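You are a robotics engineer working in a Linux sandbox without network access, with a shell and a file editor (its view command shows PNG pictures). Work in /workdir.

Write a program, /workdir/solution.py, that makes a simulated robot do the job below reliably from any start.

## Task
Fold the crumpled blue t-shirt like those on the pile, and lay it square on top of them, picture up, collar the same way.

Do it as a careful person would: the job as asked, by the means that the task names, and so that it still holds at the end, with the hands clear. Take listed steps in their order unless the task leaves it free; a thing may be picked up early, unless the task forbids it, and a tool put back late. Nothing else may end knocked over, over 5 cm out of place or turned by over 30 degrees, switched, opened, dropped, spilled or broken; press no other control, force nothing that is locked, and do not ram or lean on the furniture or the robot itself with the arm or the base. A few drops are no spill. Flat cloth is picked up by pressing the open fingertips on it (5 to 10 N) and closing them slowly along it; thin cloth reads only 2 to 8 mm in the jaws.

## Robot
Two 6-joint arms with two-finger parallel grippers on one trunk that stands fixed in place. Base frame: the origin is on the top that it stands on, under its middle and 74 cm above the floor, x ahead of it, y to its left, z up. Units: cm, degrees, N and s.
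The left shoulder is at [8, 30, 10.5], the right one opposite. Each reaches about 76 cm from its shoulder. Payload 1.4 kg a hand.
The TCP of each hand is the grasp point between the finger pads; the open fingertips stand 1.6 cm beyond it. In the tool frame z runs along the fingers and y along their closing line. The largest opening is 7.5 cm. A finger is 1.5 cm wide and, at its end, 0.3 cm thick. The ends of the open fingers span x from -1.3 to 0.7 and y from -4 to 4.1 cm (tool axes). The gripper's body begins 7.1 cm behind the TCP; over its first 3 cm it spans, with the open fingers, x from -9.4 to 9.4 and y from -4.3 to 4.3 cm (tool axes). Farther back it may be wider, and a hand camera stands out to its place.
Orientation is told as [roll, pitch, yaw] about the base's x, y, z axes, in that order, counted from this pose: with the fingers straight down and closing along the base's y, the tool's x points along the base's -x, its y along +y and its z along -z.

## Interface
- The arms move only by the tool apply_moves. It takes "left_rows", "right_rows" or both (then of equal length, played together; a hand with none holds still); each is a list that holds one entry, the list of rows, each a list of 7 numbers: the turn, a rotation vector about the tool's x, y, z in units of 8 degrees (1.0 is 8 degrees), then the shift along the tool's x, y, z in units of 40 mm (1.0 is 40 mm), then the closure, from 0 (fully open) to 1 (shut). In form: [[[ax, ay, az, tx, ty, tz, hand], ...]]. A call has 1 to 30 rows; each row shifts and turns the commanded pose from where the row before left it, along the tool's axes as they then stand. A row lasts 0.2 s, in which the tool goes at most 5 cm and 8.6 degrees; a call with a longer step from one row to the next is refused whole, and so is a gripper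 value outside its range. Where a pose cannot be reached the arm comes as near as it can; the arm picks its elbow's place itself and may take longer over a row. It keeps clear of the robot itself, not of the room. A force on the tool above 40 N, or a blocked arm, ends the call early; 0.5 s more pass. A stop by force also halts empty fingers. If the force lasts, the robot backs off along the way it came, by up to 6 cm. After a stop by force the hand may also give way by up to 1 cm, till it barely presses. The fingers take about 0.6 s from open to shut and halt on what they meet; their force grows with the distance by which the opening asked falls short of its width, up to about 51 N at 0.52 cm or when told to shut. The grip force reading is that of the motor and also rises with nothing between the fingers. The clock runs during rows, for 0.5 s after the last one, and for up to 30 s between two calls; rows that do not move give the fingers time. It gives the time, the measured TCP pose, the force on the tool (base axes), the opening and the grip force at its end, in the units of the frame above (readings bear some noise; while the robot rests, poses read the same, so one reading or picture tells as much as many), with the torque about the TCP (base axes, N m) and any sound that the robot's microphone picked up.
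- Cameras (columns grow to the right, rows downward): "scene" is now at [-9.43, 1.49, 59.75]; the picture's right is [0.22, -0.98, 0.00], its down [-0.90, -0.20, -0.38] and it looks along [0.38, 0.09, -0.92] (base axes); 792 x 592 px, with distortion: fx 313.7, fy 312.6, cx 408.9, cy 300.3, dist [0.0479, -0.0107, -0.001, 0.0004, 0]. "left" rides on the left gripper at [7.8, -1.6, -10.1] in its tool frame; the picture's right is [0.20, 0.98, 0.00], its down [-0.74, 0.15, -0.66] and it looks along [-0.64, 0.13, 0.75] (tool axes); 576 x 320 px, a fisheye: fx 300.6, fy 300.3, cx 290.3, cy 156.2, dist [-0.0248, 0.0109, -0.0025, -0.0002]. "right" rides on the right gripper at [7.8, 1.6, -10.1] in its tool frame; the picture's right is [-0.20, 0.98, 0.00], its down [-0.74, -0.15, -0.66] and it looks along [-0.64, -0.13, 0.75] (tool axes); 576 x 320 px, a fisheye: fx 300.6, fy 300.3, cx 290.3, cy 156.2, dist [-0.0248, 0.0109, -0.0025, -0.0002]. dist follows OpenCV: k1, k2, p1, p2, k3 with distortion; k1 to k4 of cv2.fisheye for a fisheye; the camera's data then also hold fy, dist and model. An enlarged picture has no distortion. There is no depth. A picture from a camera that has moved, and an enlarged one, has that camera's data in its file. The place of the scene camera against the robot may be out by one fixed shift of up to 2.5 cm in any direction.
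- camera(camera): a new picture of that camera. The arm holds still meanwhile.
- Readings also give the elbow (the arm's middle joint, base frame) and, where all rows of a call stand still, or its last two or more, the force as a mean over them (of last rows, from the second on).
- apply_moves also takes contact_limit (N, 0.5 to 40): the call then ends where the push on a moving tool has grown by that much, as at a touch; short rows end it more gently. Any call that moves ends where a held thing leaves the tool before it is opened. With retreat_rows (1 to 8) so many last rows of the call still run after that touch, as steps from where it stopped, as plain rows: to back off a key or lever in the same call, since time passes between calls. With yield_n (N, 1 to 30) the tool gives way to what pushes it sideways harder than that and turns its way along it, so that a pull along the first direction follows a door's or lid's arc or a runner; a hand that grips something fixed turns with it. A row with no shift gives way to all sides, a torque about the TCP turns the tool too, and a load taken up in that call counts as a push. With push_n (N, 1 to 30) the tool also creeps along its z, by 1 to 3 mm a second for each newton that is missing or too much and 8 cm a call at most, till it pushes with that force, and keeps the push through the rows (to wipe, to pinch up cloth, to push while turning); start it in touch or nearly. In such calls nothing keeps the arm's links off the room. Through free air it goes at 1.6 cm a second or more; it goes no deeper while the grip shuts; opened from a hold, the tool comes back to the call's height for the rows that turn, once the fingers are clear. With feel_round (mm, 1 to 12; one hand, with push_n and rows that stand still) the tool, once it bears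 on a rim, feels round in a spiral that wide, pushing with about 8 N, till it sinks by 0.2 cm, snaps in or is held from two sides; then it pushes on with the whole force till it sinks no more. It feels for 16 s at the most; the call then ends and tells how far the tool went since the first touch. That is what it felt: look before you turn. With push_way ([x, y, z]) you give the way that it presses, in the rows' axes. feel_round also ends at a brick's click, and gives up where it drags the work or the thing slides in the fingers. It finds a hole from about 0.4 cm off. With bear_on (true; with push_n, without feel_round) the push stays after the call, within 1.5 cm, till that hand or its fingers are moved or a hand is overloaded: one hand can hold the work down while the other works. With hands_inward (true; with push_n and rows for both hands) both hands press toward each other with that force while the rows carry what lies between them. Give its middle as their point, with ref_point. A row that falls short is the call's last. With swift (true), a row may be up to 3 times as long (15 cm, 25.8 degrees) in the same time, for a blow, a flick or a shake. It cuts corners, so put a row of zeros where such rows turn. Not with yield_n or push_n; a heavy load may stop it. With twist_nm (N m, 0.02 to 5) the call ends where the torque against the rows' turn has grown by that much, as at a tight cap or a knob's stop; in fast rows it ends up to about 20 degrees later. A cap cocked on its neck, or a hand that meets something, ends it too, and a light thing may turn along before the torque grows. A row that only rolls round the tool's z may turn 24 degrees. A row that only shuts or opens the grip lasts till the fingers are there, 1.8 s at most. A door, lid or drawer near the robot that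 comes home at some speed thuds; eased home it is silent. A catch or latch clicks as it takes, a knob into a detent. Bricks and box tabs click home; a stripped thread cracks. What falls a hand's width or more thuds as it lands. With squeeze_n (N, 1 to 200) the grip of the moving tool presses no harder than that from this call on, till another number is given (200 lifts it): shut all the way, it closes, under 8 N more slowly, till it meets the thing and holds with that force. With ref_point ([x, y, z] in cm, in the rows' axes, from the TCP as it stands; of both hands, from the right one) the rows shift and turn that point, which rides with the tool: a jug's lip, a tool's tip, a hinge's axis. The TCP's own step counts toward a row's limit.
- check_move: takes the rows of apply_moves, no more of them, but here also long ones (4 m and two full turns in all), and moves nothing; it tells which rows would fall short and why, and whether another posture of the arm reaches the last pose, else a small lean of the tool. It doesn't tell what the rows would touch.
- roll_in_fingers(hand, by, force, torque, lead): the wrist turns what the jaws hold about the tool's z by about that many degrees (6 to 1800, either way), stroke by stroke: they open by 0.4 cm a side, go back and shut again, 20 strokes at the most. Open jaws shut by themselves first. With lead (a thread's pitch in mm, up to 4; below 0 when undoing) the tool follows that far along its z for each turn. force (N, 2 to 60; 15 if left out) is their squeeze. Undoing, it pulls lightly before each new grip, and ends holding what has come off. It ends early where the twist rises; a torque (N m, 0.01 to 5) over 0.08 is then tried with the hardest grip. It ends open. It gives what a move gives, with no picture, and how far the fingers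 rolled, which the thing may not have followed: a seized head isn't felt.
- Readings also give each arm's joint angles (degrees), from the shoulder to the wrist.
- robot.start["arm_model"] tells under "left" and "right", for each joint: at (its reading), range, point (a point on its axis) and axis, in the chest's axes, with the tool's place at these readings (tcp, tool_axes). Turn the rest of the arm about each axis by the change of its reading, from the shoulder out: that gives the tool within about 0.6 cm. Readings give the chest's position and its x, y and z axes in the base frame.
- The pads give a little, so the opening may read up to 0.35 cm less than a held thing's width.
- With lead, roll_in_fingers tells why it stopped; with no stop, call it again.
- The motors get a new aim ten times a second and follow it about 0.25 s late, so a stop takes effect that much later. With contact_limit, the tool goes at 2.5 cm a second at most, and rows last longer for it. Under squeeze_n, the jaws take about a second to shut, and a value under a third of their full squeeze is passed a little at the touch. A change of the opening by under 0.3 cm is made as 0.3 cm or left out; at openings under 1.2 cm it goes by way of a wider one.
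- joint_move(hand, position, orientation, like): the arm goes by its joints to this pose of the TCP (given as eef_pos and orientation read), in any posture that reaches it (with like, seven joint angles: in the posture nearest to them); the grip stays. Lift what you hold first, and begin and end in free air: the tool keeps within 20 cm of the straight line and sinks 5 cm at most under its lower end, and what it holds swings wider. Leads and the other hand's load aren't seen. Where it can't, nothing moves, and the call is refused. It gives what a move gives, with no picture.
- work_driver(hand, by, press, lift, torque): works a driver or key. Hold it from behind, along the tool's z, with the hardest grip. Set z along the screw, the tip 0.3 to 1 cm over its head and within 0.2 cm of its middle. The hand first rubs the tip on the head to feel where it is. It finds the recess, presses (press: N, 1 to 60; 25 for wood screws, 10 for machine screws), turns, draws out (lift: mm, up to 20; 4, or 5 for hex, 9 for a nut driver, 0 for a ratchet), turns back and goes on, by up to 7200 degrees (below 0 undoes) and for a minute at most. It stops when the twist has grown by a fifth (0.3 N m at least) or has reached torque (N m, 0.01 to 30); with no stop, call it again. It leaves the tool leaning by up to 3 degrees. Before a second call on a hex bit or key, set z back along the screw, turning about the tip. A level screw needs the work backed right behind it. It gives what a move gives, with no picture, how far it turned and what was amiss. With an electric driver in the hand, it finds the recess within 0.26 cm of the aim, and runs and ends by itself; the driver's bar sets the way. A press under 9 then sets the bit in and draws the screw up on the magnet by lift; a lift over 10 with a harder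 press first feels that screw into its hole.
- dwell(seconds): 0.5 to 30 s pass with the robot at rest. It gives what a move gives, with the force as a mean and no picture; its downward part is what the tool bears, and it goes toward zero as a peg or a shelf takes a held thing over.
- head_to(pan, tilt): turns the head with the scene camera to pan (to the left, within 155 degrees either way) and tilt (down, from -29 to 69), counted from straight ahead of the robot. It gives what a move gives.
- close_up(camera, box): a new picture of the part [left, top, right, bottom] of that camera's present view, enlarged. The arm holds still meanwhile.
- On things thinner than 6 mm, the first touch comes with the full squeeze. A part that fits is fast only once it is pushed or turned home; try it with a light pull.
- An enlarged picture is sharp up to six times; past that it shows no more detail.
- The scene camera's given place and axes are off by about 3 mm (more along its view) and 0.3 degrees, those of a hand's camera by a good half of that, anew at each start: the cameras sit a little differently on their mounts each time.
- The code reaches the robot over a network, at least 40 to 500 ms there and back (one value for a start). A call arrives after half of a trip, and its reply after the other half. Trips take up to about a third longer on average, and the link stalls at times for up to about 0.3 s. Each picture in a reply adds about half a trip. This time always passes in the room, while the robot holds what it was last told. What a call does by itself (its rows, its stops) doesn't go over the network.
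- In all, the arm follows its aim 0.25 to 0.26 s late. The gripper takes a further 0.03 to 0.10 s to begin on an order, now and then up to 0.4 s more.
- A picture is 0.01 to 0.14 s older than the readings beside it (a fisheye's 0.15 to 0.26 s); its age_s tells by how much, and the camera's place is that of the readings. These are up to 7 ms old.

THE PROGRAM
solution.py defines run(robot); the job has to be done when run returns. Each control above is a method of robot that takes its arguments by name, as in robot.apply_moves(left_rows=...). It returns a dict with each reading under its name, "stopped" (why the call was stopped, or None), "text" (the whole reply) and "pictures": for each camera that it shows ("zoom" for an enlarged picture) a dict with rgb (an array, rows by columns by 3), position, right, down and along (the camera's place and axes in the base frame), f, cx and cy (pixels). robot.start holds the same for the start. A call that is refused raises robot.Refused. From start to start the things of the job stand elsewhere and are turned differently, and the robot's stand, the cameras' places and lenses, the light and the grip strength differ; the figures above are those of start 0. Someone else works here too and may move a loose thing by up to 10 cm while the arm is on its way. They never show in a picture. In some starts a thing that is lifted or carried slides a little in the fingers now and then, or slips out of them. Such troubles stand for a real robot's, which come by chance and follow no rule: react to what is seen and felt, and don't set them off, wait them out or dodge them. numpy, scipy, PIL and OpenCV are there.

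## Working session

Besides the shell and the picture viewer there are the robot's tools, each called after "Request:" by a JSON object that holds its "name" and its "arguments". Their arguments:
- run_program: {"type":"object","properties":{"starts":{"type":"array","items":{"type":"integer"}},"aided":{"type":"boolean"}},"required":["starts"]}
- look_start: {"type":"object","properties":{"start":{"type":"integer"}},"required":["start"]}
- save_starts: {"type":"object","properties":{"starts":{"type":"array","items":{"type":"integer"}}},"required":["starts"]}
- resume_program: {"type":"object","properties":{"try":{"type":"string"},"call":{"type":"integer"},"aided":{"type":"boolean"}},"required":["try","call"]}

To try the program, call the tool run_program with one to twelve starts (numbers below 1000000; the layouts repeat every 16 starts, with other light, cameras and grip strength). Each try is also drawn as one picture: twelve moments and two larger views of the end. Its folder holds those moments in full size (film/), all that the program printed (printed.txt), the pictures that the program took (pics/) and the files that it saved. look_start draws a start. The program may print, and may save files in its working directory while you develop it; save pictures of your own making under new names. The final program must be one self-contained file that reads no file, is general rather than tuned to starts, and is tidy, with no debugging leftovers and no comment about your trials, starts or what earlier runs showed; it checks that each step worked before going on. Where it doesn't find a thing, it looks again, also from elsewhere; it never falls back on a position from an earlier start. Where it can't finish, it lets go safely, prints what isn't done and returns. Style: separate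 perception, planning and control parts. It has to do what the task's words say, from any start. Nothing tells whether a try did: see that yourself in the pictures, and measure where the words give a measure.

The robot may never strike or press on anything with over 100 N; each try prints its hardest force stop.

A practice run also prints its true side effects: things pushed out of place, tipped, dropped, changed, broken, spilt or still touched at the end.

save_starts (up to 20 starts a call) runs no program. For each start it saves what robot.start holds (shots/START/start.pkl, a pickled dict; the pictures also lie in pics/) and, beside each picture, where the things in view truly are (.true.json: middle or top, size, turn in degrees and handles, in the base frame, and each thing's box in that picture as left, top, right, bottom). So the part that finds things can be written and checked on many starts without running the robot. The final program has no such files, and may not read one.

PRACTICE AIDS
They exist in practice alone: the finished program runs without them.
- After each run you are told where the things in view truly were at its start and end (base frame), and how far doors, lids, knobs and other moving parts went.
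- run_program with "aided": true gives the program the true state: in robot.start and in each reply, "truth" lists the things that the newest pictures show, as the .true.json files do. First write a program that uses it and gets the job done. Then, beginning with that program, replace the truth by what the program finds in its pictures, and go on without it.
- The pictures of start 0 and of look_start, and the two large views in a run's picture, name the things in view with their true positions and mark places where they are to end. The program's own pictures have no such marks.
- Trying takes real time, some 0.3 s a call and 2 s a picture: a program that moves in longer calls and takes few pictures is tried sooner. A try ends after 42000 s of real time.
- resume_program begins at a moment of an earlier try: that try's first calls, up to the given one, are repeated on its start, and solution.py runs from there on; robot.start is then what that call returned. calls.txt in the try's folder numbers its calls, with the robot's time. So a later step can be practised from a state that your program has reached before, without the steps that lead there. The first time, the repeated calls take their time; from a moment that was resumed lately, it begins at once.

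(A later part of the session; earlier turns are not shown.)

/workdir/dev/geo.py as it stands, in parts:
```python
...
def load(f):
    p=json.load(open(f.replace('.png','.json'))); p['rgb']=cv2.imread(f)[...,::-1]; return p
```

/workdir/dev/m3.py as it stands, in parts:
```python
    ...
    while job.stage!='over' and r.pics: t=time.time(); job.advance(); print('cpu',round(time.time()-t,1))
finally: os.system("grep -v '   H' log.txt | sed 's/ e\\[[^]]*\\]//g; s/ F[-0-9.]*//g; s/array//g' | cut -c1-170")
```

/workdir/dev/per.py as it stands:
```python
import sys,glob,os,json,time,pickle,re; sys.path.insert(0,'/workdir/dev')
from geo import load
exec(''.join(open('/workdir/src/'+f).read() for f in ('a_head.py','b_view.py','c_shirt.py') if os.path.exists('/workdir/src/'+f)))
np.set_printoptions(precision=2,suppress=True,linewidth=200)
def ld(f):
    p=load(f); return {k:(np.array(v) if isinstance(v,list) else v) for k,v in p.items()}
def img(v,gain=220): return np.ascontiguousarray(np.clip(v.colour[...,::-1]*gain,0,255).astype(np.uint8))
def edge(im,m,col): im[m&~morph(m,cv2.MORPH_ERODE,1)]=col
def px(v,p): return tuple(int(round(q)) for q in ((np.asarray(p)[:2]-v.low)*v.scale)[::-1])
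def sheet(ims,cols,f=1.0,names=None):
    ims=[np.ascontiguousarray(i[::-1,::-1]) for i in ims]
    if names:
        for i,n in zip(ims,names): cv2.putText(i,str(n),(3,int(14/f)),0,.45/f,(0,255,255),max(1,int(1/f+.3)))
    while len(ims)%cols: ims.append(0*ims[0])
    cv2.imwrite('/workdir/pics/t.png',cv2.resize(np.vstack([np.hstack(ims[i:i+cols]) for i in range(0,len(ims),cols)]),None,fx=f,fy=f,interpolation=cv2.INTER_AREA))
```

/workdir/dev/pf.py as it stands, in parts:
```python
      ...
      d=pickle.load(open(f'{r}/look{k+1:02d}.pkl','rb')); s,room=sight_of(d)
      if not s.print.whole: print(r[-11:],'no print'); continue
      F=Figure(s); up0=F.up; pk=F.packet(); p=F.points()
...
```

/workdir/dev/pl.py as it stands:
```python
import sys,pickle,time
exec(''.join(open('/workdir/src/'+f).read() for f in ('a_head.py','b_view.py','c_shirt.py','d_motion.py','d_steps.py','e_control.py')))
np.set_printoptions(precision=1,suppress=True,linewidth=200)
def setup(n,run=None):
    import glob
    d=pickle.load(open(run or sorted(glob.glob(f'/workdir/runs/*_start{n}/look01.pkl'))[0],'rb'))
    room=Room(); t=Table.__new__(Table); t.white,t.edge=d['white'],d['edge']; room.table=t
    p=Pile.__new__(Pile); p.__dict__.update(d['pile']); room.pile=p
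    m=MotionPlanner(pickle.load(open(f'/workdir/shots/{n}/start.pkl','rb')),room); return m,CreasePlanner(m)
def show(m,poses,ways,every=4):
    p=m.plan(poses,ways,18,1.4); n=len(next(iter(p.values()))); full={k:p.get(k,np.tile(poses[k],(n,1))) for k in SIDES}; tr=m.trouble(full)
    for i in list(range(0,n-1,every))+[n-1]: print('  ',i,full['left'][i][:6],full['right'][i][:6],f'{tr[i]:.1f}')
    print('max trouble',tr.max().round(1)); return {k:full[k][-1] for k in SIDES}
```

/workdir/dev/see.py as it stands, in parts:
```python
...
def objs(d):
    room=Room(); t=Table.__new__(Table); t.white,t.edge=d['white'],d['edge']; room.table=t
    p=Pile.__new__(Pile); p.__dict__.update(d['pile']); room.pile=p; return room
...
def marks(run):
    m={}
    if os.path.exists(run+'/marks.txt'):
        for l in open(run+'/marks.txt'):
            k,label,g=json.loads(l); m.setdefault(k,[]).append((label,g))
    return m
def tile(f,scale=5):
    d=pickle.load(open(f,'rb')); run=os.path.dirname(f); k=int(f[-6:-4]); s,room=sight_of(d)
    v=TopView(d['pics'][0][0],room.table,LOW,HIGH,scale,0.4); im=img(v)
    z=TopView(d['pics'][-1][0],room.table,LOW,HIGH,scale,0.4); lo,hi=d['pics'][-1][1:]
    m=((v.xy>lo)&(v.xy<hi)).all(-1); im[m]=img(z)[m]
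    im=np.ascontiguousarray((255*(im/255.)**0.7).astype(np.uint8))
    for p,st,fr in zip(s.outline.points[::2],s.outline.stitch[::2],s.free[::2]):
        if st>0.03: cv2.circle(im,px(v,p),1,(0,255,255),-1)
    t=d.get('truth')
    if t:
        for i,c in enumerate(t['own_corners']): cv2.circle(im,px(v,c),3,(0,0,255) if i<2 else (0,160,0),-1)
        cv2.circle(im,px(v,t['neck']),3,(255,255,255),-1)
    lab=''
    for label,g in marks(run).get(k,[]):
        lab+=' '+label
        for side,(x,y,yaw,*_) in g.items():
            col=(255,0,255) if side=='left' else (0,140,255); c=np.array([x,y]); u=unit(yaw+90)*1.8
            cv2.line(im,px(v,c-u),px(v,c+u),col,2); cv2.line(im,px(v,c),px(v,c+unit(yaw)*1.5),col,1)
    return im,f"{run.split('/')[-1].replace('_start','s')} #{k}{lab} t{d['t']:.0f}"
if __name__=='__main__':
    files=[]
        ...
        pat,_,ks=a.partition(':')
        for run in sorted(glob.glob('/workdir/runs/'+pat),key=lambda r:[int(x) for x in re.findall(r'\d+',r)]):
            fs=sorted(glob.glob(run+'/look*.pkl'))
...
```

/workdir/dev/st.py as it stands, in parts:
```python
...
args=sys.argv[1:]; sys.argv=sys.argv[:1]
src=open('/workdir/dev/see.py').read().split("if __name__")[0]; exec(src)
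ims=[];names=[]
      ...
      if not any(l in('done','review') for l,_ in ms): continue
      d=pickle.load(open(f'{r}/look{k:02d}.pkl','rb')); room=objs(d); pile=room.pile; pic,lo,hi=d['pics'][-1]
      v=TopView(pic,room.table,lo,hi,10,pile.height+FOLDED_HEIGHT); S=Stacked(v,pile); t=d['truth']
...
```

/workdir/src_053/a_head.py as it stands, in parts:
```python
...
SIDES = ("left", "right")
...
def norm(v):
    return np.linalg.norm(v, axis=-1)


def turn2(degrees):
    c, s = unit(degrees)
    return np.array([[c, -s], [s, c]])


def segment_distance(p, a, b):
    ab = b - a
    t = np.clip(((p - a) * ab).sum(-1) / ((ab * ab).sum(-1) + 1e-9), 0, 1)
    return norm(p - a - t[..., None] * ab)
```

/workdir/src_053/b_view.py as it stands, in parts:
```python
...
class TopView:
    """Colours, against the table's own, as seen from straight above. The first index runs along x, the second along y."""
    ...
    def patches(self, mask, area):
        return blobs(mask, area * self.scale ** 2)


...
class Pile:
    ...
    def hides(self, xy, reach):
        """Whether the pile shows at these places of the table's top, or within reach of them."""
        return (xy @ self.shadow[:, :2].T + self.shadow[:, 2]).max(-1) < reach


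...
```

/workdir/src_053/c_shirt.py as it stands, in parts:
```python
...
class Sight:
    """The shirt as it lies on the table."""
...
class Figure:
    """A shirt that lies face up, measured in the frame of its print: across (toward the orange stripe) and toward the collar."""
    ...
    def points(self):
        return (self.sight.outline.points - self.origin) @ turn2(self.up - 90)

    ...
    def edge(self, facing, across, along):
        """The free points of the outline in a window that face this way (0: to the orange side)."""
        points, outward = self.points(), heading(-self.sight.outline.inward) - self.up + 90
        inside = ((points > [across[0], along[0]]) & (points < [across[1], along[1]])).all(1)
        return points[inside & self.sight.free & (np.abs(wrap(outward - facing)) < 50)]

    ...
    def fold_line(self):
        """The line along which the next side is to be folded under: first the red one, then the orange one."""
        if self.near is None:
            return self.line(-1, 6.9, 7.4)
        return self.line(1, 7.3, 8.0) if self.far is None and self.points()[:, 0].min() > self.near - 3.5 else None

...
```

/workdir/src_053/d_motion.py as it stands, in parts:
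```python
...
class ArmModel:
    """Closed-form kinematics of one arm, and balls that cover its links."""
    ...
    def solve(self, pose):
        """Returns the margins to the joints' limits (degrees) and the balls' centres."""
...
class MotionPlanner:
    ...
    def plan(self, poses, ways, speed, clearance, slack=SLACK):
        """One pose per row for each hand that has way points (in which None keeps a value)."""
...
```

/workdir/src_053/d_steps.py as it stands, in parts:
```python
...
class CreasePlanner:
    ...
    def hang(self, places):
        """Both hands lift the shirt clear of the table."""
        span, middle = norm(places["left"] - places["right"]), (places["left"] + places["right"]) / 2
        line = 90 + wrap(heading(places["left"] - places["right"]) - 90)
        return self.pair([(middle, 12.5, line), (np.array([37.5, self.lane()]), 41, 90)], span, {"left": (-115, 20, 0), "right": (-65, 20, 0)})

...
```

View /workdir/pics/t.png

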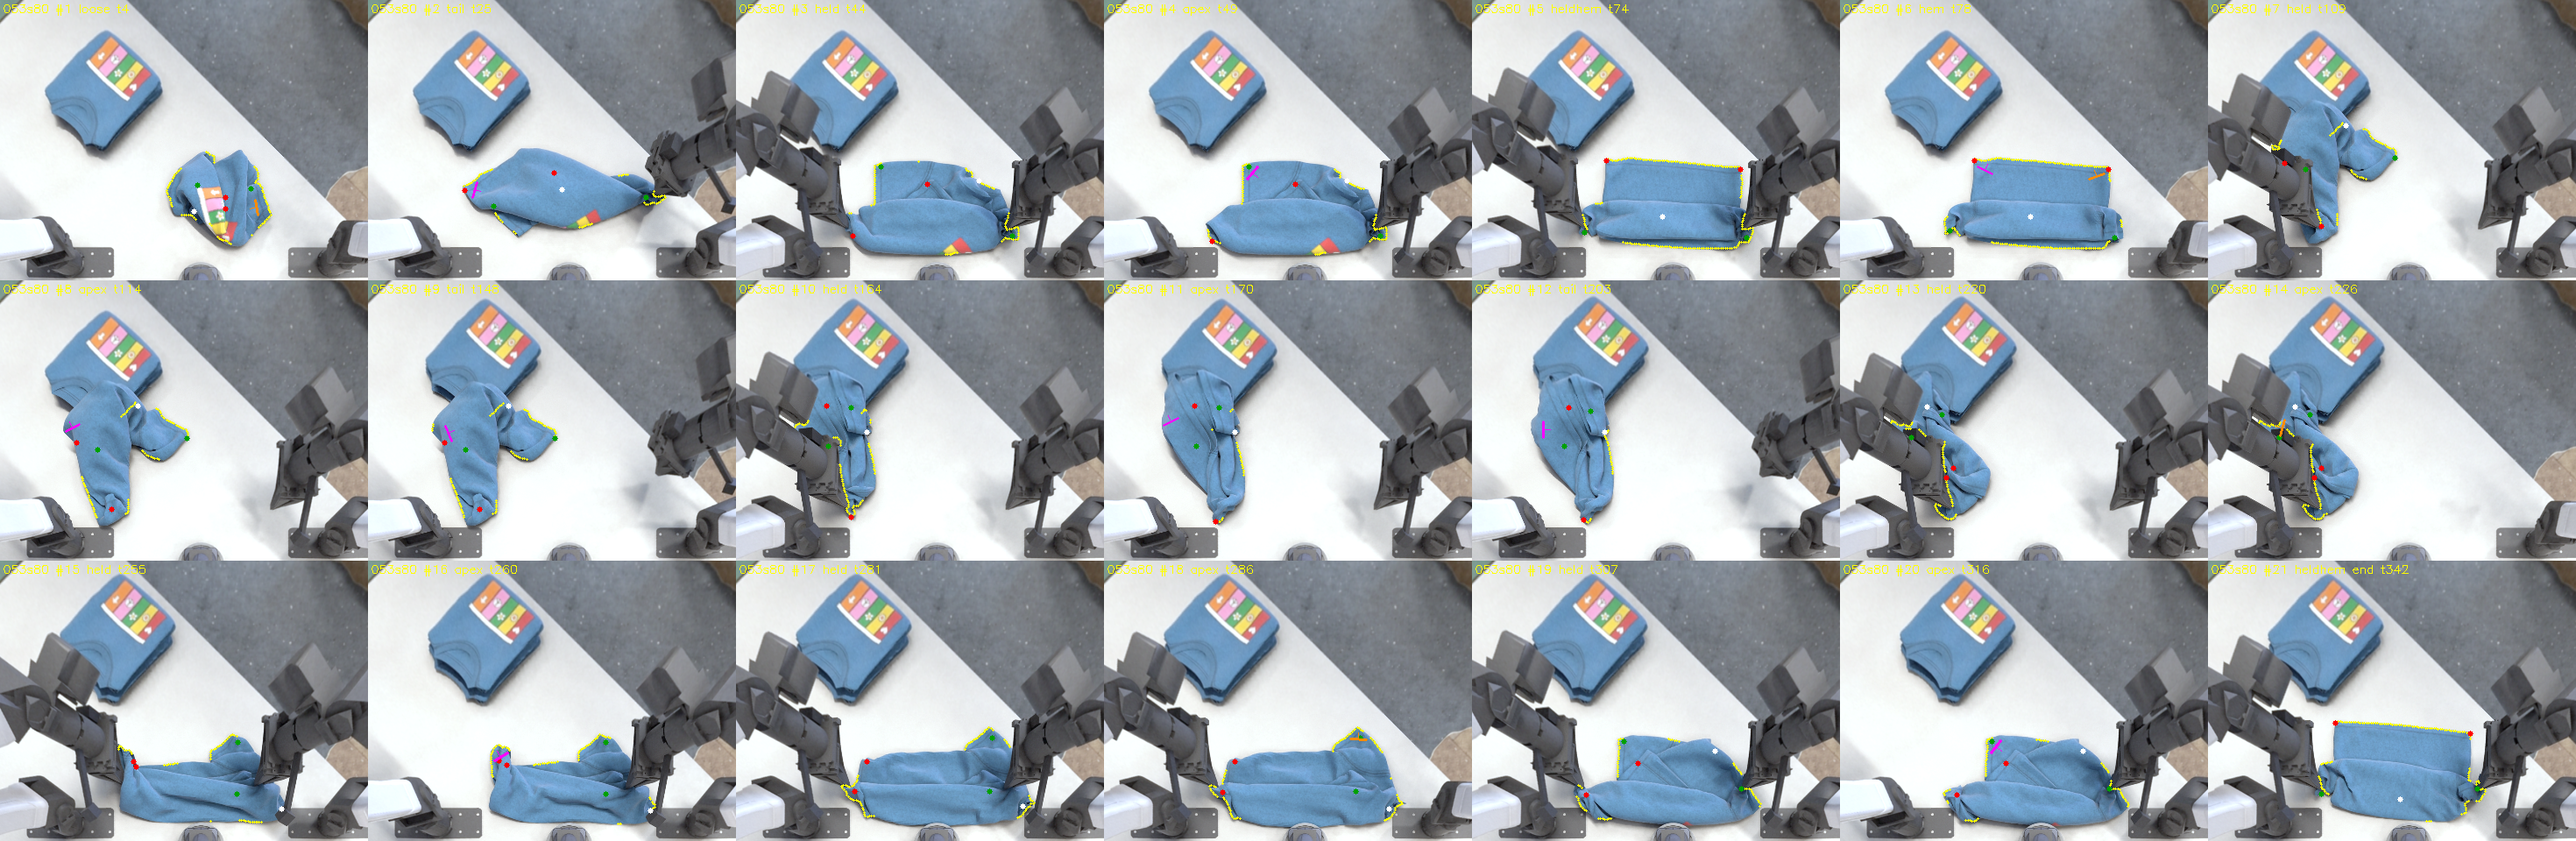

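```bash
cd /workdir; sed -n 62,92p runs/053_start80/log.txt | grep -v "^      H" | sed 's/ F[-0-9.]*//g; s/array//g; s/PILE.*//' | cut -c1-250; python3 dev/see.py 6 6 053_start83:4,5,6 053_start91:8,9,10,15,16,17 053_start84:6,7,8
```

```text
== 6 hem {'right': (([ 25.6, -12.8]), ([21.8,  0. ,  0. ])), 'left': (([27. , 12.9]), ([-28.2,   0. ,   0. ]))} t 78.1
[press_and_close>move] t=81.4 w=871 | l [27.4 12.8  2.9] e[ 0.4 -0.1  0.4] a[-28   0   0] w3.17 | r [ 26.  -12.8   2.9] e[ 0.5 -0.1  0.4] a[22  0  0] w3.25  
[pinch>press_and_close] t=84.2 w=904 | l [27.1 12.7  0.3] e[ 0.3 -0.2  1.1] a[-28   0   0] w0.45 | r [ 25.7 -12.9   0.2] e[ 0.4 -0.1  1. ] a[22  0  0] w0.0  
[pinch>unpinch] t=85.8 w=928 | l [27.1 12.7  0.3] e[ 0.3 -0.2  1.1] a[-28   0   0] w0.45 | r [ 25.4 -12.3   0.3] e[0.1 0.4 0.7] a[22  0  0] w3.15  
[press_and_close>move] t=87.2 w=949 | l [27.1 12.7  0.3] e[ 0.3 -0.2  1.1] a[-28   0   0] w0.45 | r [ 25.3 -12.4   1.7] e[-0.4 -0.1 -0.4] a[22  0  0] w3.95  
[pinch>press_and_close] t=89.9 w=989 | l [27.1 12.7  0.3] e[ 0.3 -0.2  1.1] a[-28   0   0] w0.45 | r [ 26.1 -12.3   0.1] e[ 0.3 -0.   1.3] a[22  0  0] w0.15  
[spread>move] t=93.7 w=1045 STOP stopped in row 4 (right hand): the held thing left the tool; the commanded pose is now the measured one | l [27.  12.9  8.4] e[-15.6  -9.1 -38.6] a[-122    6   63] w0.33 | r [ 25.7 -12.5   8.3] e[  8.3 -34.5 -38.7] a[
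   TEXT ['stopped in row 4 (right hand): the held thing left the tool; the commanded pose is now the measured one'] [37.5, 5.0, 0.0, 104.3, 66.3, 89.8, 9.6] [38.7, 2.5, 0.0, 107.3, 65.1, 89.9, 16.8]
SETBACK stopped in row 4 (right hand): the held thing left the tool; the commanded pose is now the measured one
[show_tail>move] t=97.2 w=1085 | l [37.1 14.9 40.6] e[-0.4  0.2 -0.4] a[-25  55  -1] w0.33 | r [ 37.4 -10.8  41.2] e[-0.1 -0.1  0.2] a[26 56  7] w0.1  
[show_tail>stretch] t=98.2 w=1095 | l [37.7 16.2 40.6] e[ 0.2 -0.  -0.4] a[-25  55  -1] w0.33 | r [ 37.6 -12.1  40.6] e[ 0.1  0.2 -0.4] a[26 56  7] w0.1  
[show_tail>stretch] t=99.2 w=1105 | l [37.5 17.8 40.4] e[ 0.   0.1 -0.6] a[-25  55  -1] w0.33 | r [ 37.7 -13.5  40.7] e[ 0.2  0.2 -0.3] a[26 56  7] w0.1  
[show_tail>stretch] t=100.2 w=1115 | l [37.6 19.3 40.6] e[ 0.1  0.1 -0.4] a[-25  55  -1] w0.33 | r [ 37.7 -15.   40.8] e[ 0.2  0.2 -0.2] a[26 56  7] w0.1  
[show_tail>stretch] t=101.2 w=1125 | l [37.8 20.8 40.7] e[ 0.3  0.  -0.3] a[-25  55  -1] w0.33 | r [ 37.9 -16.6  41. ] e[0.4 0.2 0. ] a[26 56  7] w0.1  
[show_tail>stretch] t=102.3 w=1136 | l [37.7 22.3 40.5] e[ 0.2  0.1 -0.5] a[-25  55  -1] w0.33 | r [ 38.1 -18.   40.9] e[ 0.6  0.2 -0.1] a[26 56  7] w0.1  
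[show_tail>stretch] t=103.3 w=1147 | l [37.5 23.7 40.7] e[ 0.   0.  -0.3] a[-25  55  -1] w0.33 | r [ 38.  -19.6  40.8] e[ 0.5  0.2 -0.2] a[26 56  7] w0.1  
[show_tail>move] t=109.0 w=1219 | l [13.5 19.5  2.8] e[-0.   0.   0.3] a[ -6   6 -15] w0.33 | r [ 13.6 -15.5   2.8] e[0.1 0.  0.3] a[ 5  8 15] w0.1  
```

View /workdir/pics/t.png

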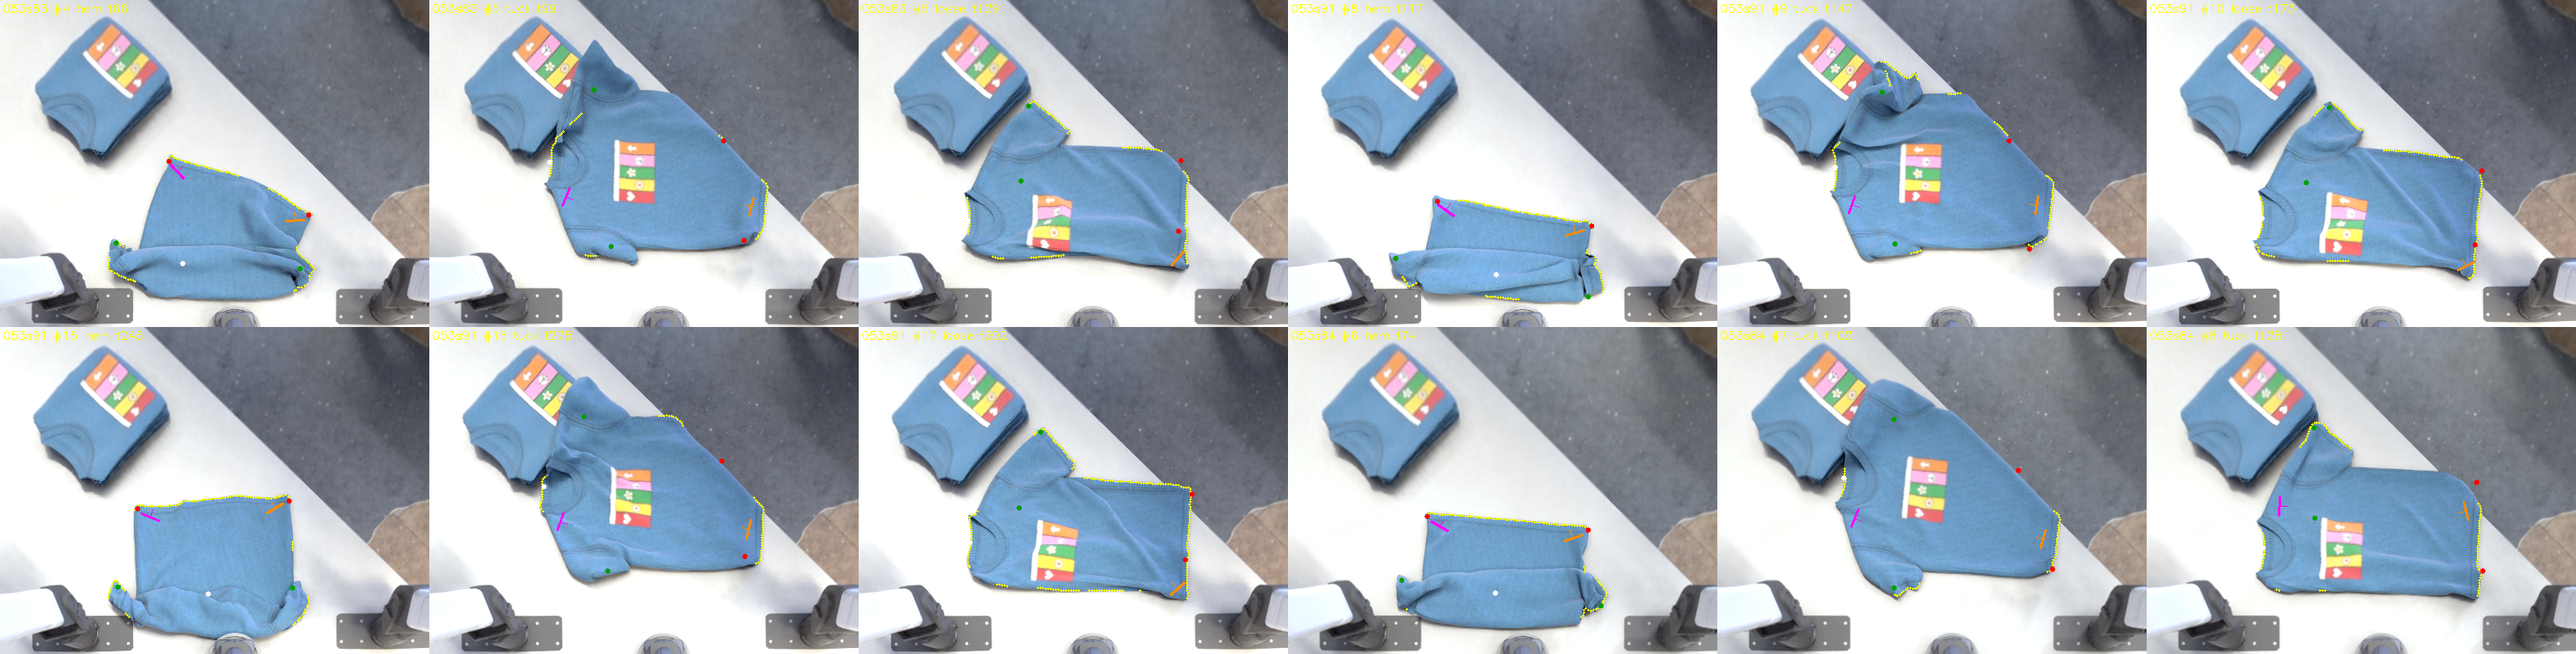

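```bash
cd /workdir; sed -n 1,40p dev/see.py; cat > /tmp/t1.py <<'EOF'
import sys
args=sys.argv[1:]; sys.argv=sys.argv[:1]
src=open('/workdir/dev/see.py').read().split("if __name__")[0]; exec(src)
np.set_printoptions(precision=1,suppress=True,linewidth=200)
for pat in args:
  for r in sorted(glob.glob('/workdir/runs/'+pat),key=lambda r:[int(x) for x in re.findall(r'\d+',r)]):
    M=marks(r); seq=sorted(M)
    for k in seq:
      if k-2 in M and M[k-2][0][0]=='hem' and k-1 in M and M[k-1][0][0]=='tuck':
        d=pickle.load(open(f'{r}/look{k:02d}.pkl','rb')); room=objs(d); pic,lo,hi=d['pics'][-1]
        v=TopView(pic,room.table,lo,hi,10,0.4); c=next(iter(v.patches(v.cloth & ~room.pile.hides(v.xy,0.8),50))); S=Sight(v,c,room)
        if not S.print.whole: print(r[-11:],k,'no print'); continue
        F=Figure(S); e=F.edge(180,(-13.5,-3),(-24,10)); p=F.points()
        nxt=[m for m in seq if m>k][:1]
        print(r[-11:],k,M[k][0][0],M[nxt[0]][0][0] if nxt else '','near',F.near and round(F.near,1),'n',len(F.edge(180,(-12.5,-6),(-24,10))),'min',p[:,0].min().round(1),'up',round(S.print.up,1),round(F.up,1),'edge',np.array([np.median(e[np.abs(e[:,1]-a)<2,0]) for a in (-22,-15,-8,0,8)]),'size',S.print.size,F.fold_line() is not None, 'H',((np.array(d['truth']['own_corners'])[:,:2]-F.origin)@turn2(F.up-90)).round(1).tolist())
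EOF
python3 /tmp/t1.py '053_*' '046_*' 2>&1 | cut -c1-260
```

```text
# see.py cols scale  run_glob[:looks] ...   montage of looks with marks
exec(open('/workdir/dev/per.py').read())
def log(*a): pass
LOW,HIGH=np.array([2.,-38]),np.array([66.,46])
def objs(d):
    room=Room(); t=Table.__new__(Table); t.white,t.edge=d['white'],d['edge']; room.table=t
    p=Pile.__new__(Pile); p.__dict__.update(d['pile']); room.pile=p; return room
def sight_of(d):
    room=objs(d); pic,low,high=d['pics'][-1]
    v=TopView(pic,room.table,low,high,10,0.4)
    ps=v.patches(v.cloth&~room.pile.hides(v.xy,0.8),50)
    return Sight(v,ps[0],room),room
def marks(run):
    m={}
    if os.path.exists(run+'/marks.txt'):
        for l in open(run+'/marks.txt'):
            k,label,g=json.loads(l); m.setdefault(k,[]).append((label,g))
    return m
def tile(f,scale=5):
    d=pickle.load(open(f,'rb')); run=os.path.dirname(f); k=int(f[-6:-4]); s,room=sight_of(d)
    v=TopView(d['pics'][0][0],room.table,LOW,HIGH,scale,0.4); im=img(v)
    z=TopView(d['pics'][-1][0],room.table,LOW,HIGH,scale,0.4); lo,hi=d['pics'][-1][1:]
    m=((v.xy>lo)&(v.xy<hi)).all(-1); im[m]=img(z)[m]
    im=np.ascontiguousarray((255*(im/255.)**0.7).astype(np.uint8))
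    for p,st,fr in zip(s.outline.points[::2],s.outline.stitch[::2],s.free[::2]):
        if st>0.03: cv2.circle(im,px(v,p),1,(0,255,255),-1)
    t=d.get('truth')
    if t:
        for i,c in enumerate(t['own_corners']): cv2.circle(im,px(v,c),3,(0,0,255) if i<2 else (0,160,0),-1)
        cv2.circle(im,px(v,t['neck']),3,(255,255,255),-1)
    lab=''
    for label,g in marks(run).get(k,[]):
        lab+=' '+label
        for side,(x,y,yaw,*_) in g.items():
            col=(255,0,255) if side=='left' else (0,140,255); c=np.array([x,y]); u=unit(yaw+90)*1.8
            cv2.line(im,px(v,c-u),px(v,c+u),col,2); cv2.line(im,px(v,c),px(v,c+unit(yaw)*1.5),col,1)
    return im,f"{run.split('/')[-1].replace('_start','s')} #{k}{lab} t{d['t']:.0f}"
if __name__=='__main__':
    files=[]
    for a in sys.argv[3:]:
053_start81 8 tuck strip near -7.9 n 136 min -8.4 up 89.9 89.2 edge [-8.3 -7.9 -7.8 -7.8 -8.4] size [11.   8.5] True H [[-4.5, -27.2], [13.2, -25.4], [22.4, 4.7], [4.4, 6.1]]
053_start82 8 tuck strip near -7.5 n 137 min -7.7 up 91.1 91.3 edge [-7.6 -7.4 -7.5 -7.5 -7.5] size [11.2  8.3] True H [[-1.5, -27.3], [13.8, -24.2], [20.7, 3.7], [7.7, 5.9]]
053_start83 6 loose tail near None n 51 min -8.0 up 83.0 83.0 edge [-5.6 -5.4 -5.3 -6.6 -7.9] size [10.6  8.2] False H [[1.6, -25.0], [15.3, -23.9], [22.3, 7.0], [7.6, 6.8]]
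053_start84 8 tuck strip near -8.1 n 138 min -8.7 up 88.4 88.5 edge [-8.  -8.2 -8.1 -8.  -8.1] size [11.6  8.4] True H [[-3.3, -27.7], [13.9, -26.2], [23.8, 6.0], [6.1, 5.3]]
053_start85 8 tuck strip near -7.5 n 137 min -7.7 up 89.1 90.3 edge [-7.4 -7.5 -7.6 -7.4 -7.4] size [11.5  8.5] True H [[-0.3, -26.8], [12.8, -25.5], [23.3, 4.2], [7.1, 7.4]]
053_start86 8 tuck strip near -7.5 n 137 min -8.5 up 86.7 89.5 edge [-7.7 -7.2 -7.6 -7.3 -7.5] size [11.4  8.4] True H [[-1.7, -26.9], [12.8, -26.2], [23.9, 5.0], [7.1, 5.5]]
053_start87 6 tuck strip near -7.3 n 136 min -8.0 up 88.5 87.4 edge [-7.2 -7.2 -7.4 -7.1 -7.3] size [11.1  8.6] True H [[-3.9, -27.4], [14.7, -25.6], [22.7, 5.0], [4.9, 6.9]]
053_start88 8 tuck strip near -7.0 n 137 min -7.8 up 89.9 89.7 edge [-7.2 -7.1 -6.9 -6.8 -7.3] size [11.2  8.3] True H [[-1.6, -27.5], [13.4, -25.6], [22.9, 4.8], [8.3, 5.6]]
053_start89 8 tuck strip near -6.5 n 137 min -7.0 up 89.0 89.0 edge [-6.7 -6.4 -6.4 -6.4 -6.7] size [11.1  8.6] True H [[0.5, -28.0], [13.8, -26.8], [23.0, 5.0], [8.1, 4.3]]
053_start90 8 tuck strip near -8.5 n 136 min -8.9 up 90.1 88.2 edge [-8.7 -8.5 -8.5 -8.3 -8.8] size [11.2  8.5] True H [[-2.5, -27.1], [12.4, -24.9], [23.0, 5.6], [5.2, 6.8]]
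053_start91 10 loose tail near None n 79 min -8.1 up 81.3 81.3 edge [-5.1 -5.6 -6.2 -7.1 -7.9] size [11.6  8.3] False H [[0.1, -26.1], [14.7, -25.1], [22.4, 6.3], [7.1, 8.4]]
053_start91 17 loose tail near None n 81 min -7.8 up 81.8 81.8 edge [-4.8 -5.3 -6.3 -7.1 -7.7] size [11.4  8.4] False H [[2.4, -25.6], [15.1, -25.0], [23.1, 6.1], [7.7, 8.0]]
046_start64 8 tuck strip near -6.2 n 105 min -7.5 up 90.0 90.4 edge [-6.6 -6.2 -6.1 -5.5 -6.6] size [11.   8.5] True H [[-1.0, -27.7], [14.4, -25.2], [22.0, 3.1], [5.5, 5.3]]
046_start65 8 tuck strip near -7.7 n 137 min -7.8 up 89.2 87.9 edge [-7.7 -7.6 -7.7 -7.5 -7.7] size [11.6  8.4] True H [[-1.3, -27.1], [13.8, -25.6], [22.9, 6.9], [7.0, 6.2]]
046_start66 8 tuck strip near -7.1 n 137 min -7.3 up 94.7 92.6 edge [-7.2 -6.9 -7.1 -7.2 -6.9] size [11.3  8.4] True H [[-2.0, -27.5], [14.3, -25.1], [18.5, 1.1], [7.9, 5.2]]
046_start67 6 tuck strip near -7.0 n 137 min -8.2 up 85.1 88.1 edge [-7.1 -6.9 -7.  -6.9 -7. ] size [11.1  8.3] True H [[-0.4, -26.5], [12.6, -26.0], [23.0, 4.2], [8.4, 6.5]]
046_start68 8 tuck strip near -6.7 n 138 min -8.6 up 87.3 89.1 edge [-7.4 -6.8 -6.4 -6.2 -7.7] size [11.3  8.5] True H [[-2.7, -26.8], [14.2, -25.4], [23.5, 5.3], [3.7, 5.7]]
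046_start69 8 tuck strip near -7.5 n 136 min -7.8 up 89.1 89.8 edge [-7.6 -7.4 -7.6 -7.4 -7.5] size [11.2  8.6] True H [[-1.5, -26.6], [12.3, -25.6], [23.0, 4.5], [4.9, 5.8]]
046_start72 8 loose tail near None n 82 min -7.9 up 85.2 85.2 edge [-5.6 -5.8 -6.2 -6.8 -7.5] size [11.7  8.4] False H [[1.1, -27.2], [15.3, -25.1], [23.8, 6.9], [8.2, 7.8]]
046_start73 8 tuck strip near -6.9 n 136 min -7.2 up 84.7 88.1 edge [-7.1 -7.  -6.9 -6.7 -7. ] size [11.2  8.4] True H [[-2.2, -27.3], [13.4, -26.2], [23.4, 5.3], [8.3, 4.7]]
046_start74 16 tuck  near -8.1 n 137 min -8.4 up 90.0 89.1 edge [-8.3 -8.1 -8.1 -8.  -8.2] size [11.8  8.3] True H [[-3.0, -27.2], [13.4, -25.1], [23.8, 6.7], [6.9, 6.9]]
046_start76 9 tuck strip near -7.6 n 139 min -9.8 up 88.2 88.0 edge [-8.8 -7.3 -7.1 -7.6 -8.6] size [11.2  8.4] True H [[-3.6, -26.2], [12.0, -25.5], [22.1, 4.7], [4.6, 5.4]]
046_start78 6 tuck strip near -7.4 n 137 min -9.0 up 84.5 89.2 edge [-8.1 -7.4 -7.  -7.1 -8. ] size [11.3  8.4] True H [[-3.2, -26.9], [12.3, -25.9], [23.8, 5.7], [6.9, 6.4]]
046_start79 8 tuck strip near -6.7 n 137 min -8.2 up 88.2 88.7 edge [-7.5 -6.5 -6.6 -6.8 -7.2] size [11.2  8.4] True H [[-0.4, -26.9], [12.6, -25.9], [23.5, 4.9], [8.9, 6.4]]
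```

```bash
cd /workdir; grep -n -B12 -A8 "SETBACK" runs/053_start83/log.txt | grep -v "      H" | sed 's/ F[-0-9.]*//g; s/array//g; s/PILE.*//' | cut -c1-280; python3 dev/see.py 6 6 053_start83:7,8,9,10,11,12,13,14,15,16,17 053_start91:3,4,5,6,7,8,11
```

```text
171-   audit trouble 1.6 at row 10 of 29
172-   CHECK left hand would fall short: row 2, 3 (row 2: the arm would meet the other arm; short by 0.7 cm and 5.0 degrees; another posture of the arm reaches the last pose)
173-right hand would fall short: row 2, 3 (row 2: the arm would meet the other arm; short by 0.3 cm and 2.0 degrees; another posture of the arm reaches the last pose)
174-   audit trouble 1.7 at row 11 of 31
175-   CHECK right hand would fall short: row 4 (row 4: the arm would meet the other arm; short by 0.5 cm and 4.0 degrees; another posture of the arm reaches the last pose)
176-   audit trouble 2.0 at row 12 of 32
177-   CHECK left hand would fall short: row 2 (row 2: the arm would meet the other arm; short by 0.2 cm and 3.0 degrees; another posture of the arm reaches the last pose)
178-right hand would fall short: row 2 (row 2: the arm would meet the other arm; short by 0.1 cm and 3.0 degrees; another posture of the arm reaches the last pose)
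179-[show_tail>move] t=312.4 w=3844 STOP stopped in row 2 (left hand): the arm was blocked (arm near the other arm); the commanded pose is now the measured one | l [17.2 24.7  1.1] e[0.6 0.6 1.3] a[-102  -19   -4] w0.52 | r [27.4 -0.5  0.4] e[ 0.3 -0.3  0.9] a[-29   4   0] w0.29 
181-   TEXT ['right hand out of reach, approached as far as the arm can: row 2 (row 2: the arm would meet the other arm; short by 0.1 cm and 3.0 degrees)', 'stops so far: 1', 'stopped in row 2 (left hand): the arm was blocked (arm near the other arm); the commanded pose is now th
182:SETBACK stopped in row 2 (left hand): the arm was blocked (arm near the other arm); the commanded pose is now the measured one
183-   audit trouble 1.2 at row 11 of 28
184-   CHECK left hand would fall short: row 3, 4 (row 3: the arm would meet the other arm; short by 0.4 cm and 4.0 degrees; another posture of the arm reaches the last pose)
185-right hand would fall short: row 3 (row 3: the arm would meet the other arm; short by 0.8 cm and 6.0 degrees; another posture of the arm reaches the last pose)
186-   audit trouble 1.7 at row 12 of 30
187-[show_tail>move] t=321.3 w=4040 | l [37.2 19.2 40.2] e[-0.3  0.6 -0.8] a[-24  55   4] w0.31 | r [37.3 -8.5 40.2] e[-0.2  0.1 -0.8] a[26 56  8] w0.27  
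189-   TEXT ['the left forearm leant on something, up to 4 N', 'stops so far: 1'] [18.2, 0.3, 0.0, 43.6, 81.8, 87.2, -4.9] [34.2, 10.0, 0.0, 33.9, 80.5, 92.2, 10.6]
190-[show_tail>stretch] t=322.6 w=4069 | l [37.6 20.5 40.2] e[ 0.1  0.4 -0.8] a[-24  55   4] w0.31 | r [ 37.4 -10.   40.5] e[-0.1  0.1 -0.5] a[26 56  8] w0.27  
```

View /workdir/pics/t.png

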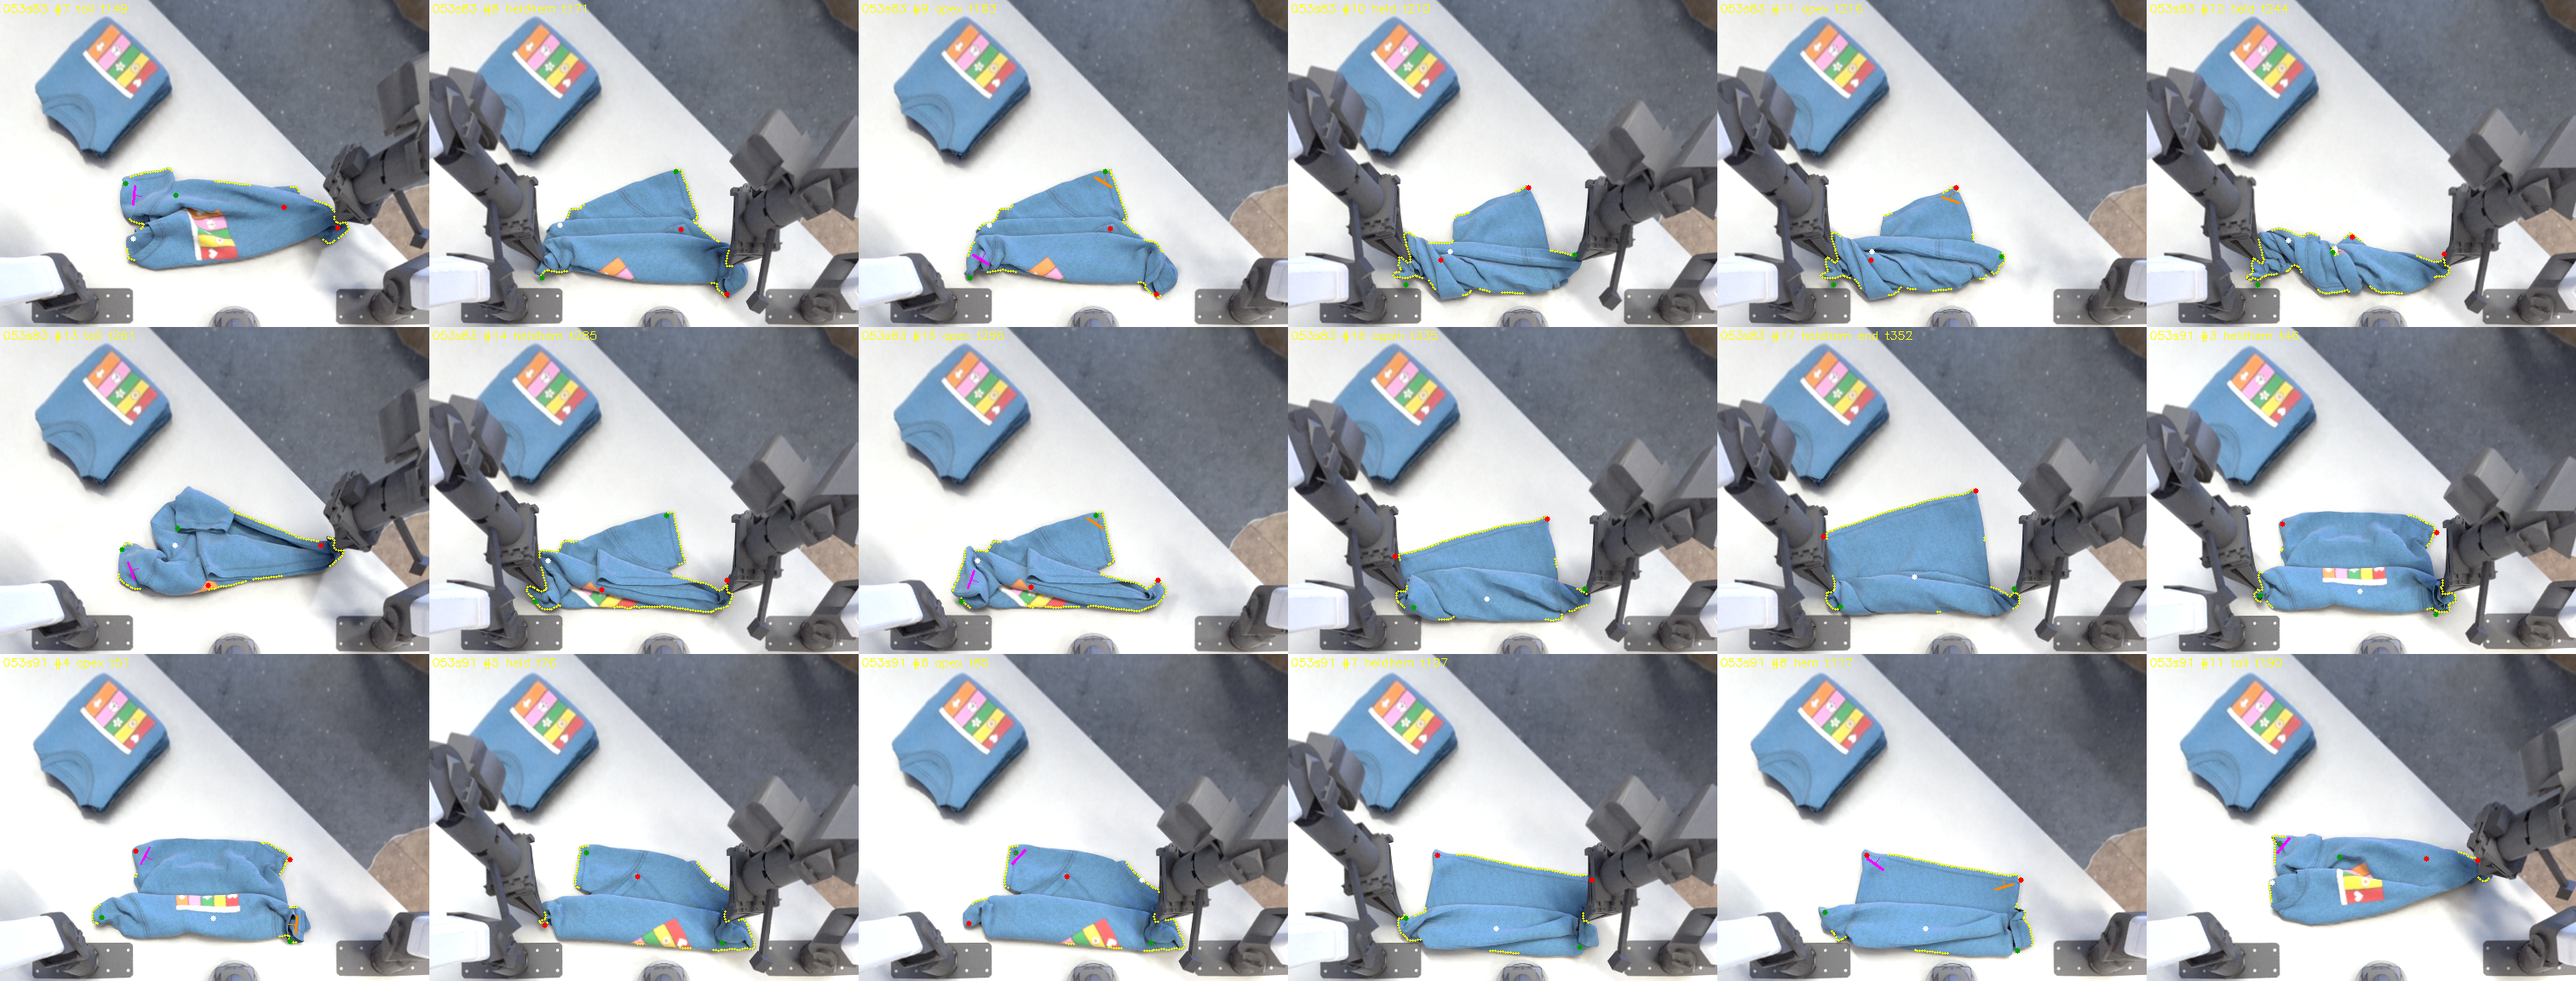

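```bash
cd /workdir; grep -h -E "leant|CHECK|STOP" runs/053_*/log.txt runs/046_*/log.txt | cut -c1-200 | sed -E 's/[0-9.]+/N/g' | cut -c1-120 | sort | uniq -c | sort -rn | head -20; grep -l "leant" runs/05*/log.txt runs/04[3-9]*/log.txt; sed -n 165,171p runs/053_start83/log.txt | sed 's/PILE.*//' | cut -c1-250; sed -n 181p runs/053_start83/log.txt | cut -c300-; cat > /tmp/t2.py <<'EOF'
def log(*a): print(*a,end=' ')
exec(open('/workdir/dev/pl.py').read())
m,S=setup(3,'/workdir/runs/053_start83/look15.pkl')
st=eval('{'+open('/workdir/runs/053_start83/states.txt').read()+'}')
t=max((t for t in st if float(t)<312),key=float); poses={k:np.array(v) for k,v in st[t].items()}; print(t,poses)
ways=S.hang({k:poses[k][:2] for k in SIDES})
p=m.plan(poses,ways,20,3.6)
for i in range(0,14):
    sol={k:m.models[k].solve(p[k][i]) for k in SIDES}
    g=norm(sol['left'][1][:,None]-sol['right'][1][None])-ArmModel.RADII[:,None]-ArmModel.RADII
    hand=sol['left'][1][:12]; M=m.models['left']; foot=np.r_[M.base,0]; up=np.array([0,0,1.])
    own=segment_distance(hand,foot+M.shoulder[1]*up,sol['left'][1][15])-6-M.HAND[:,3]
    print(i,p['left'][i][:6],p['right'][i][:6],g.min().round(1),np.unravel_index(g.argmin(),g.shape),'own',own.min().round(1),own.argmin(),sol['left'][0].min().round(1),sol['left'][0].argmin())
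EOF
python3 /tmp/t2.py
```

```text
      2 [clamp>slide] t=N w=N STOP stopped in row N (right hand): the held thing left the tool; the commanded pose is now the me
      2 [clamp>slide] t=N w=N STOP stopped in row N (left hand): the held thing left the tool; the commanded pose is now the mea
      2    CHECK left hand would fall short: row N, N (row N: the arm would meet the other arm; short by N cm and N degrees; ano
      1 [spread>move] t=N w=N STOP stopped in row N (right hand): the held thing left the tool; the commanded pose is now the me
      1 [show_tail>move] t=N w=N STOP stopped in row N (left hand): the arm was blocked (arm near the other arm); the commanded 
      1    TEXT ['the left forearm leant on something, up to N N', 'stops so far: N'] [N, N, N, N, N, N, -N] [N, N, N, N, N, N, 
      1    CHECK right hand would fall short: row N (row N: the arm would meet the other arm; short by N cm and N degrees; anoth
      1    CHECK left hand would fall short: row N (row N: the arm would meet the other arm; short by N cm and N degrees; anothe
runs/053_start83/log.txt
      H[[16.3,-12.7,0.4],[15.0,12.1,4.7]] S[[12.2,25.9,2.8],[29.0,-0.5,0.1]] N[20.2,22.7,0.2] open 0.34 top 5.4 C[[12.9,26.7,2.3],[10.9,-12.2,2.1],[29.5,-1.9,0.9],[21.1,24.9,1.4]]
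== 15 apex {'right': (array([27.5, -0.3]), array([-35.3,   0. ,   0. ])), 'left': (array([16.5, 23.9]), array([-107.9,  -20. ,    0. ]))} t 296.0
[press_and_close>move] t=302.9 w=3583 | l [16.3 23.5  2.9] e[-0.1 -0.3  0.2] a[-106  -23    0] F1.1 w3.19 | r [28.1 -0.4  2.7] e[ 0.6 -0.1  0.4] a[-35   0   0] F0.9 w3.24  
      H[[16.3,-12.7,0.4],[15.0,12.1,4.7]] S[[12.6,26.2,2.7],[29.0,-0.5,0.1]] N[20.2,22.7,0.2] open 0.34 top 5.0 C[[13.4,27.1,2.4],[10.8,-12.2,2.1],[29.5,-1.9,0.9],[21.1,24.8,0.8]]
[pinch>press_and_close] t=306.1 w=3661 | l [17.  24.4  0.7] e[0.4 0.3 1.3] a[-108  -20    0] F9.8 w0.58 | r [27.4 -0.5  0.3] e[ 0.3 -0.2  1.2] a[-35   0   0] F6.2 w0.29  
      H[[16.3,-12.7,0.5],[14.5,13.4,3.1]] S[[14.8,26.9,1.6],[28.3,-0.9,0.2]] N[19.9,23.0,0.2] open 0.33 top 4.2 C[[12.2,25.7,1.4],[10.8,-12.0,2.1],[29.3,-1.6,1.4],[21.1,25.1,0.6]]
   audit trouble 1.6 at row 10 of 29
 -7.6, 0.0, 144.0, 60.9, 106.6, -41.0] [47.1, 24.3, 0.0, 99.3, 56.0, 90.0, 82.1]
306.1 {'left': array([  16.5,   24.1,   -0.6, -107.9,  -20. ,    0. ,    1. ]), 'right': array([ 27.1,  -0.2,  -0.9, -35.3,   0. ,   0. ,   1. ])}
0 [  16.5   24.1   -0.5 -106.2  -19.7   -1.1] [ 27.1  -0.2  -0.8 -33.3   1.2   0.2] 3.6 (np.int64(9), np.int64(10)) own 1.7 2 27.5 11
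1 [  16.5   24.1   -0.2 -102.3  -19.    -3.6] [ 27.1  -0.2  -0.5 -28.7   3.9   0.6] 2.4 (np.int64(9), np.int64(10)) own 2.1 2 29.0 11
2 [ 16.5  24.1   0.1 -96.7 -17.9  -7.2] [ 27.1  -0.2  -0.2 -22.    7.8   1.2] 2.3 (np.int64(9), np.int64(10)) own 2.7 2 27.0 7
3 [ 16.5  24.1   0.5 -91.1 -16.9 -10.8] [ 27.1  -0.2   0.2 -15.3  11.6   1.9] 4.1 (np.int64(9), np.int64(10)) own 3.3 2 24.6 7
4 [ 16.5  24.1   1.9 -89.  -17.4 -11.9] [27.1 -0.2  1.6 -8.8 11.   0.7] 4.9 (np.int64(12), np.int64(9)) own 3.5 10 20.3 7
5 [ 16.5  24.1   2.9 -83.  -14.6 -14.8] [27.1 -0.2  2.6 -6.4  9.4  0.5] 4.8 (np.int64(9), np.int64(6)) own 3.6 10 17.3 7
6 [ 16.5  24.1   3.8 -76.9 -12.4 -17.8] [27.1 -0.2  3.6 -3.1  8.4  1.5] 5.0 (np.int64(9), np.int64(6)) own 3.6 10 14.3 7
7 [ 16.5  24.1   5.  -70.5 -12.  -21.6] [27.1 -0.2  4.8  2.4  9.3  2. ] 4.9 (np.int64(9), np.int64(6)) own 3.6 10 10.5 7
8 [ 16.5  24.1   6.2 -63.8 -12.9 -25.9] [27.1 -0.2  6.1  9.4 11.2  2.5] 5.8 (np.int64(9), np.int64(6)) own 3.5 10 6.0 7
9 [ 16.5  24.1   6.7 -57.7 -13.1 -23.3] [27.1 -0.2  6.5 11.9 11.9  2.8] 6.7 (np.int64(9), np.int64(6)) own 2.6 10 6.4 7
10 [ 16.5  24.1   6.8 -51.9 -13.2 -18.2] [27.1 -0.2  6.7 12.8 12.2  2.9] 7.0 (np.int64(9), np.int64(6)) own 1.4 10 8.1 7
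11 [ 16.5  24.1   6.9 -46.  -13.2 -13.1] [27.1 -0.2  6.8 13.7 12.4  3. ] 7.0 (np.int64(4), np.int64(2)) own 0.5 10 9.5 7
12 [ 16.5  24.1   7.1 -40.1 -13.3  -8. ] [27.1 -0.2  7.  14.6 12.7  3.1] 7.0 (np.int64(4), np.int64(2)) own 0.0 10 10.3 7
13 [ 16.5  24.1   7.2 -34.2 -13.3  -2.9] [27.1 -0.2  7.1 15.5 12.9  3.2] 6.8 (np.int64(9), np.int64(6)) own 0.1 10 10.6 7
```

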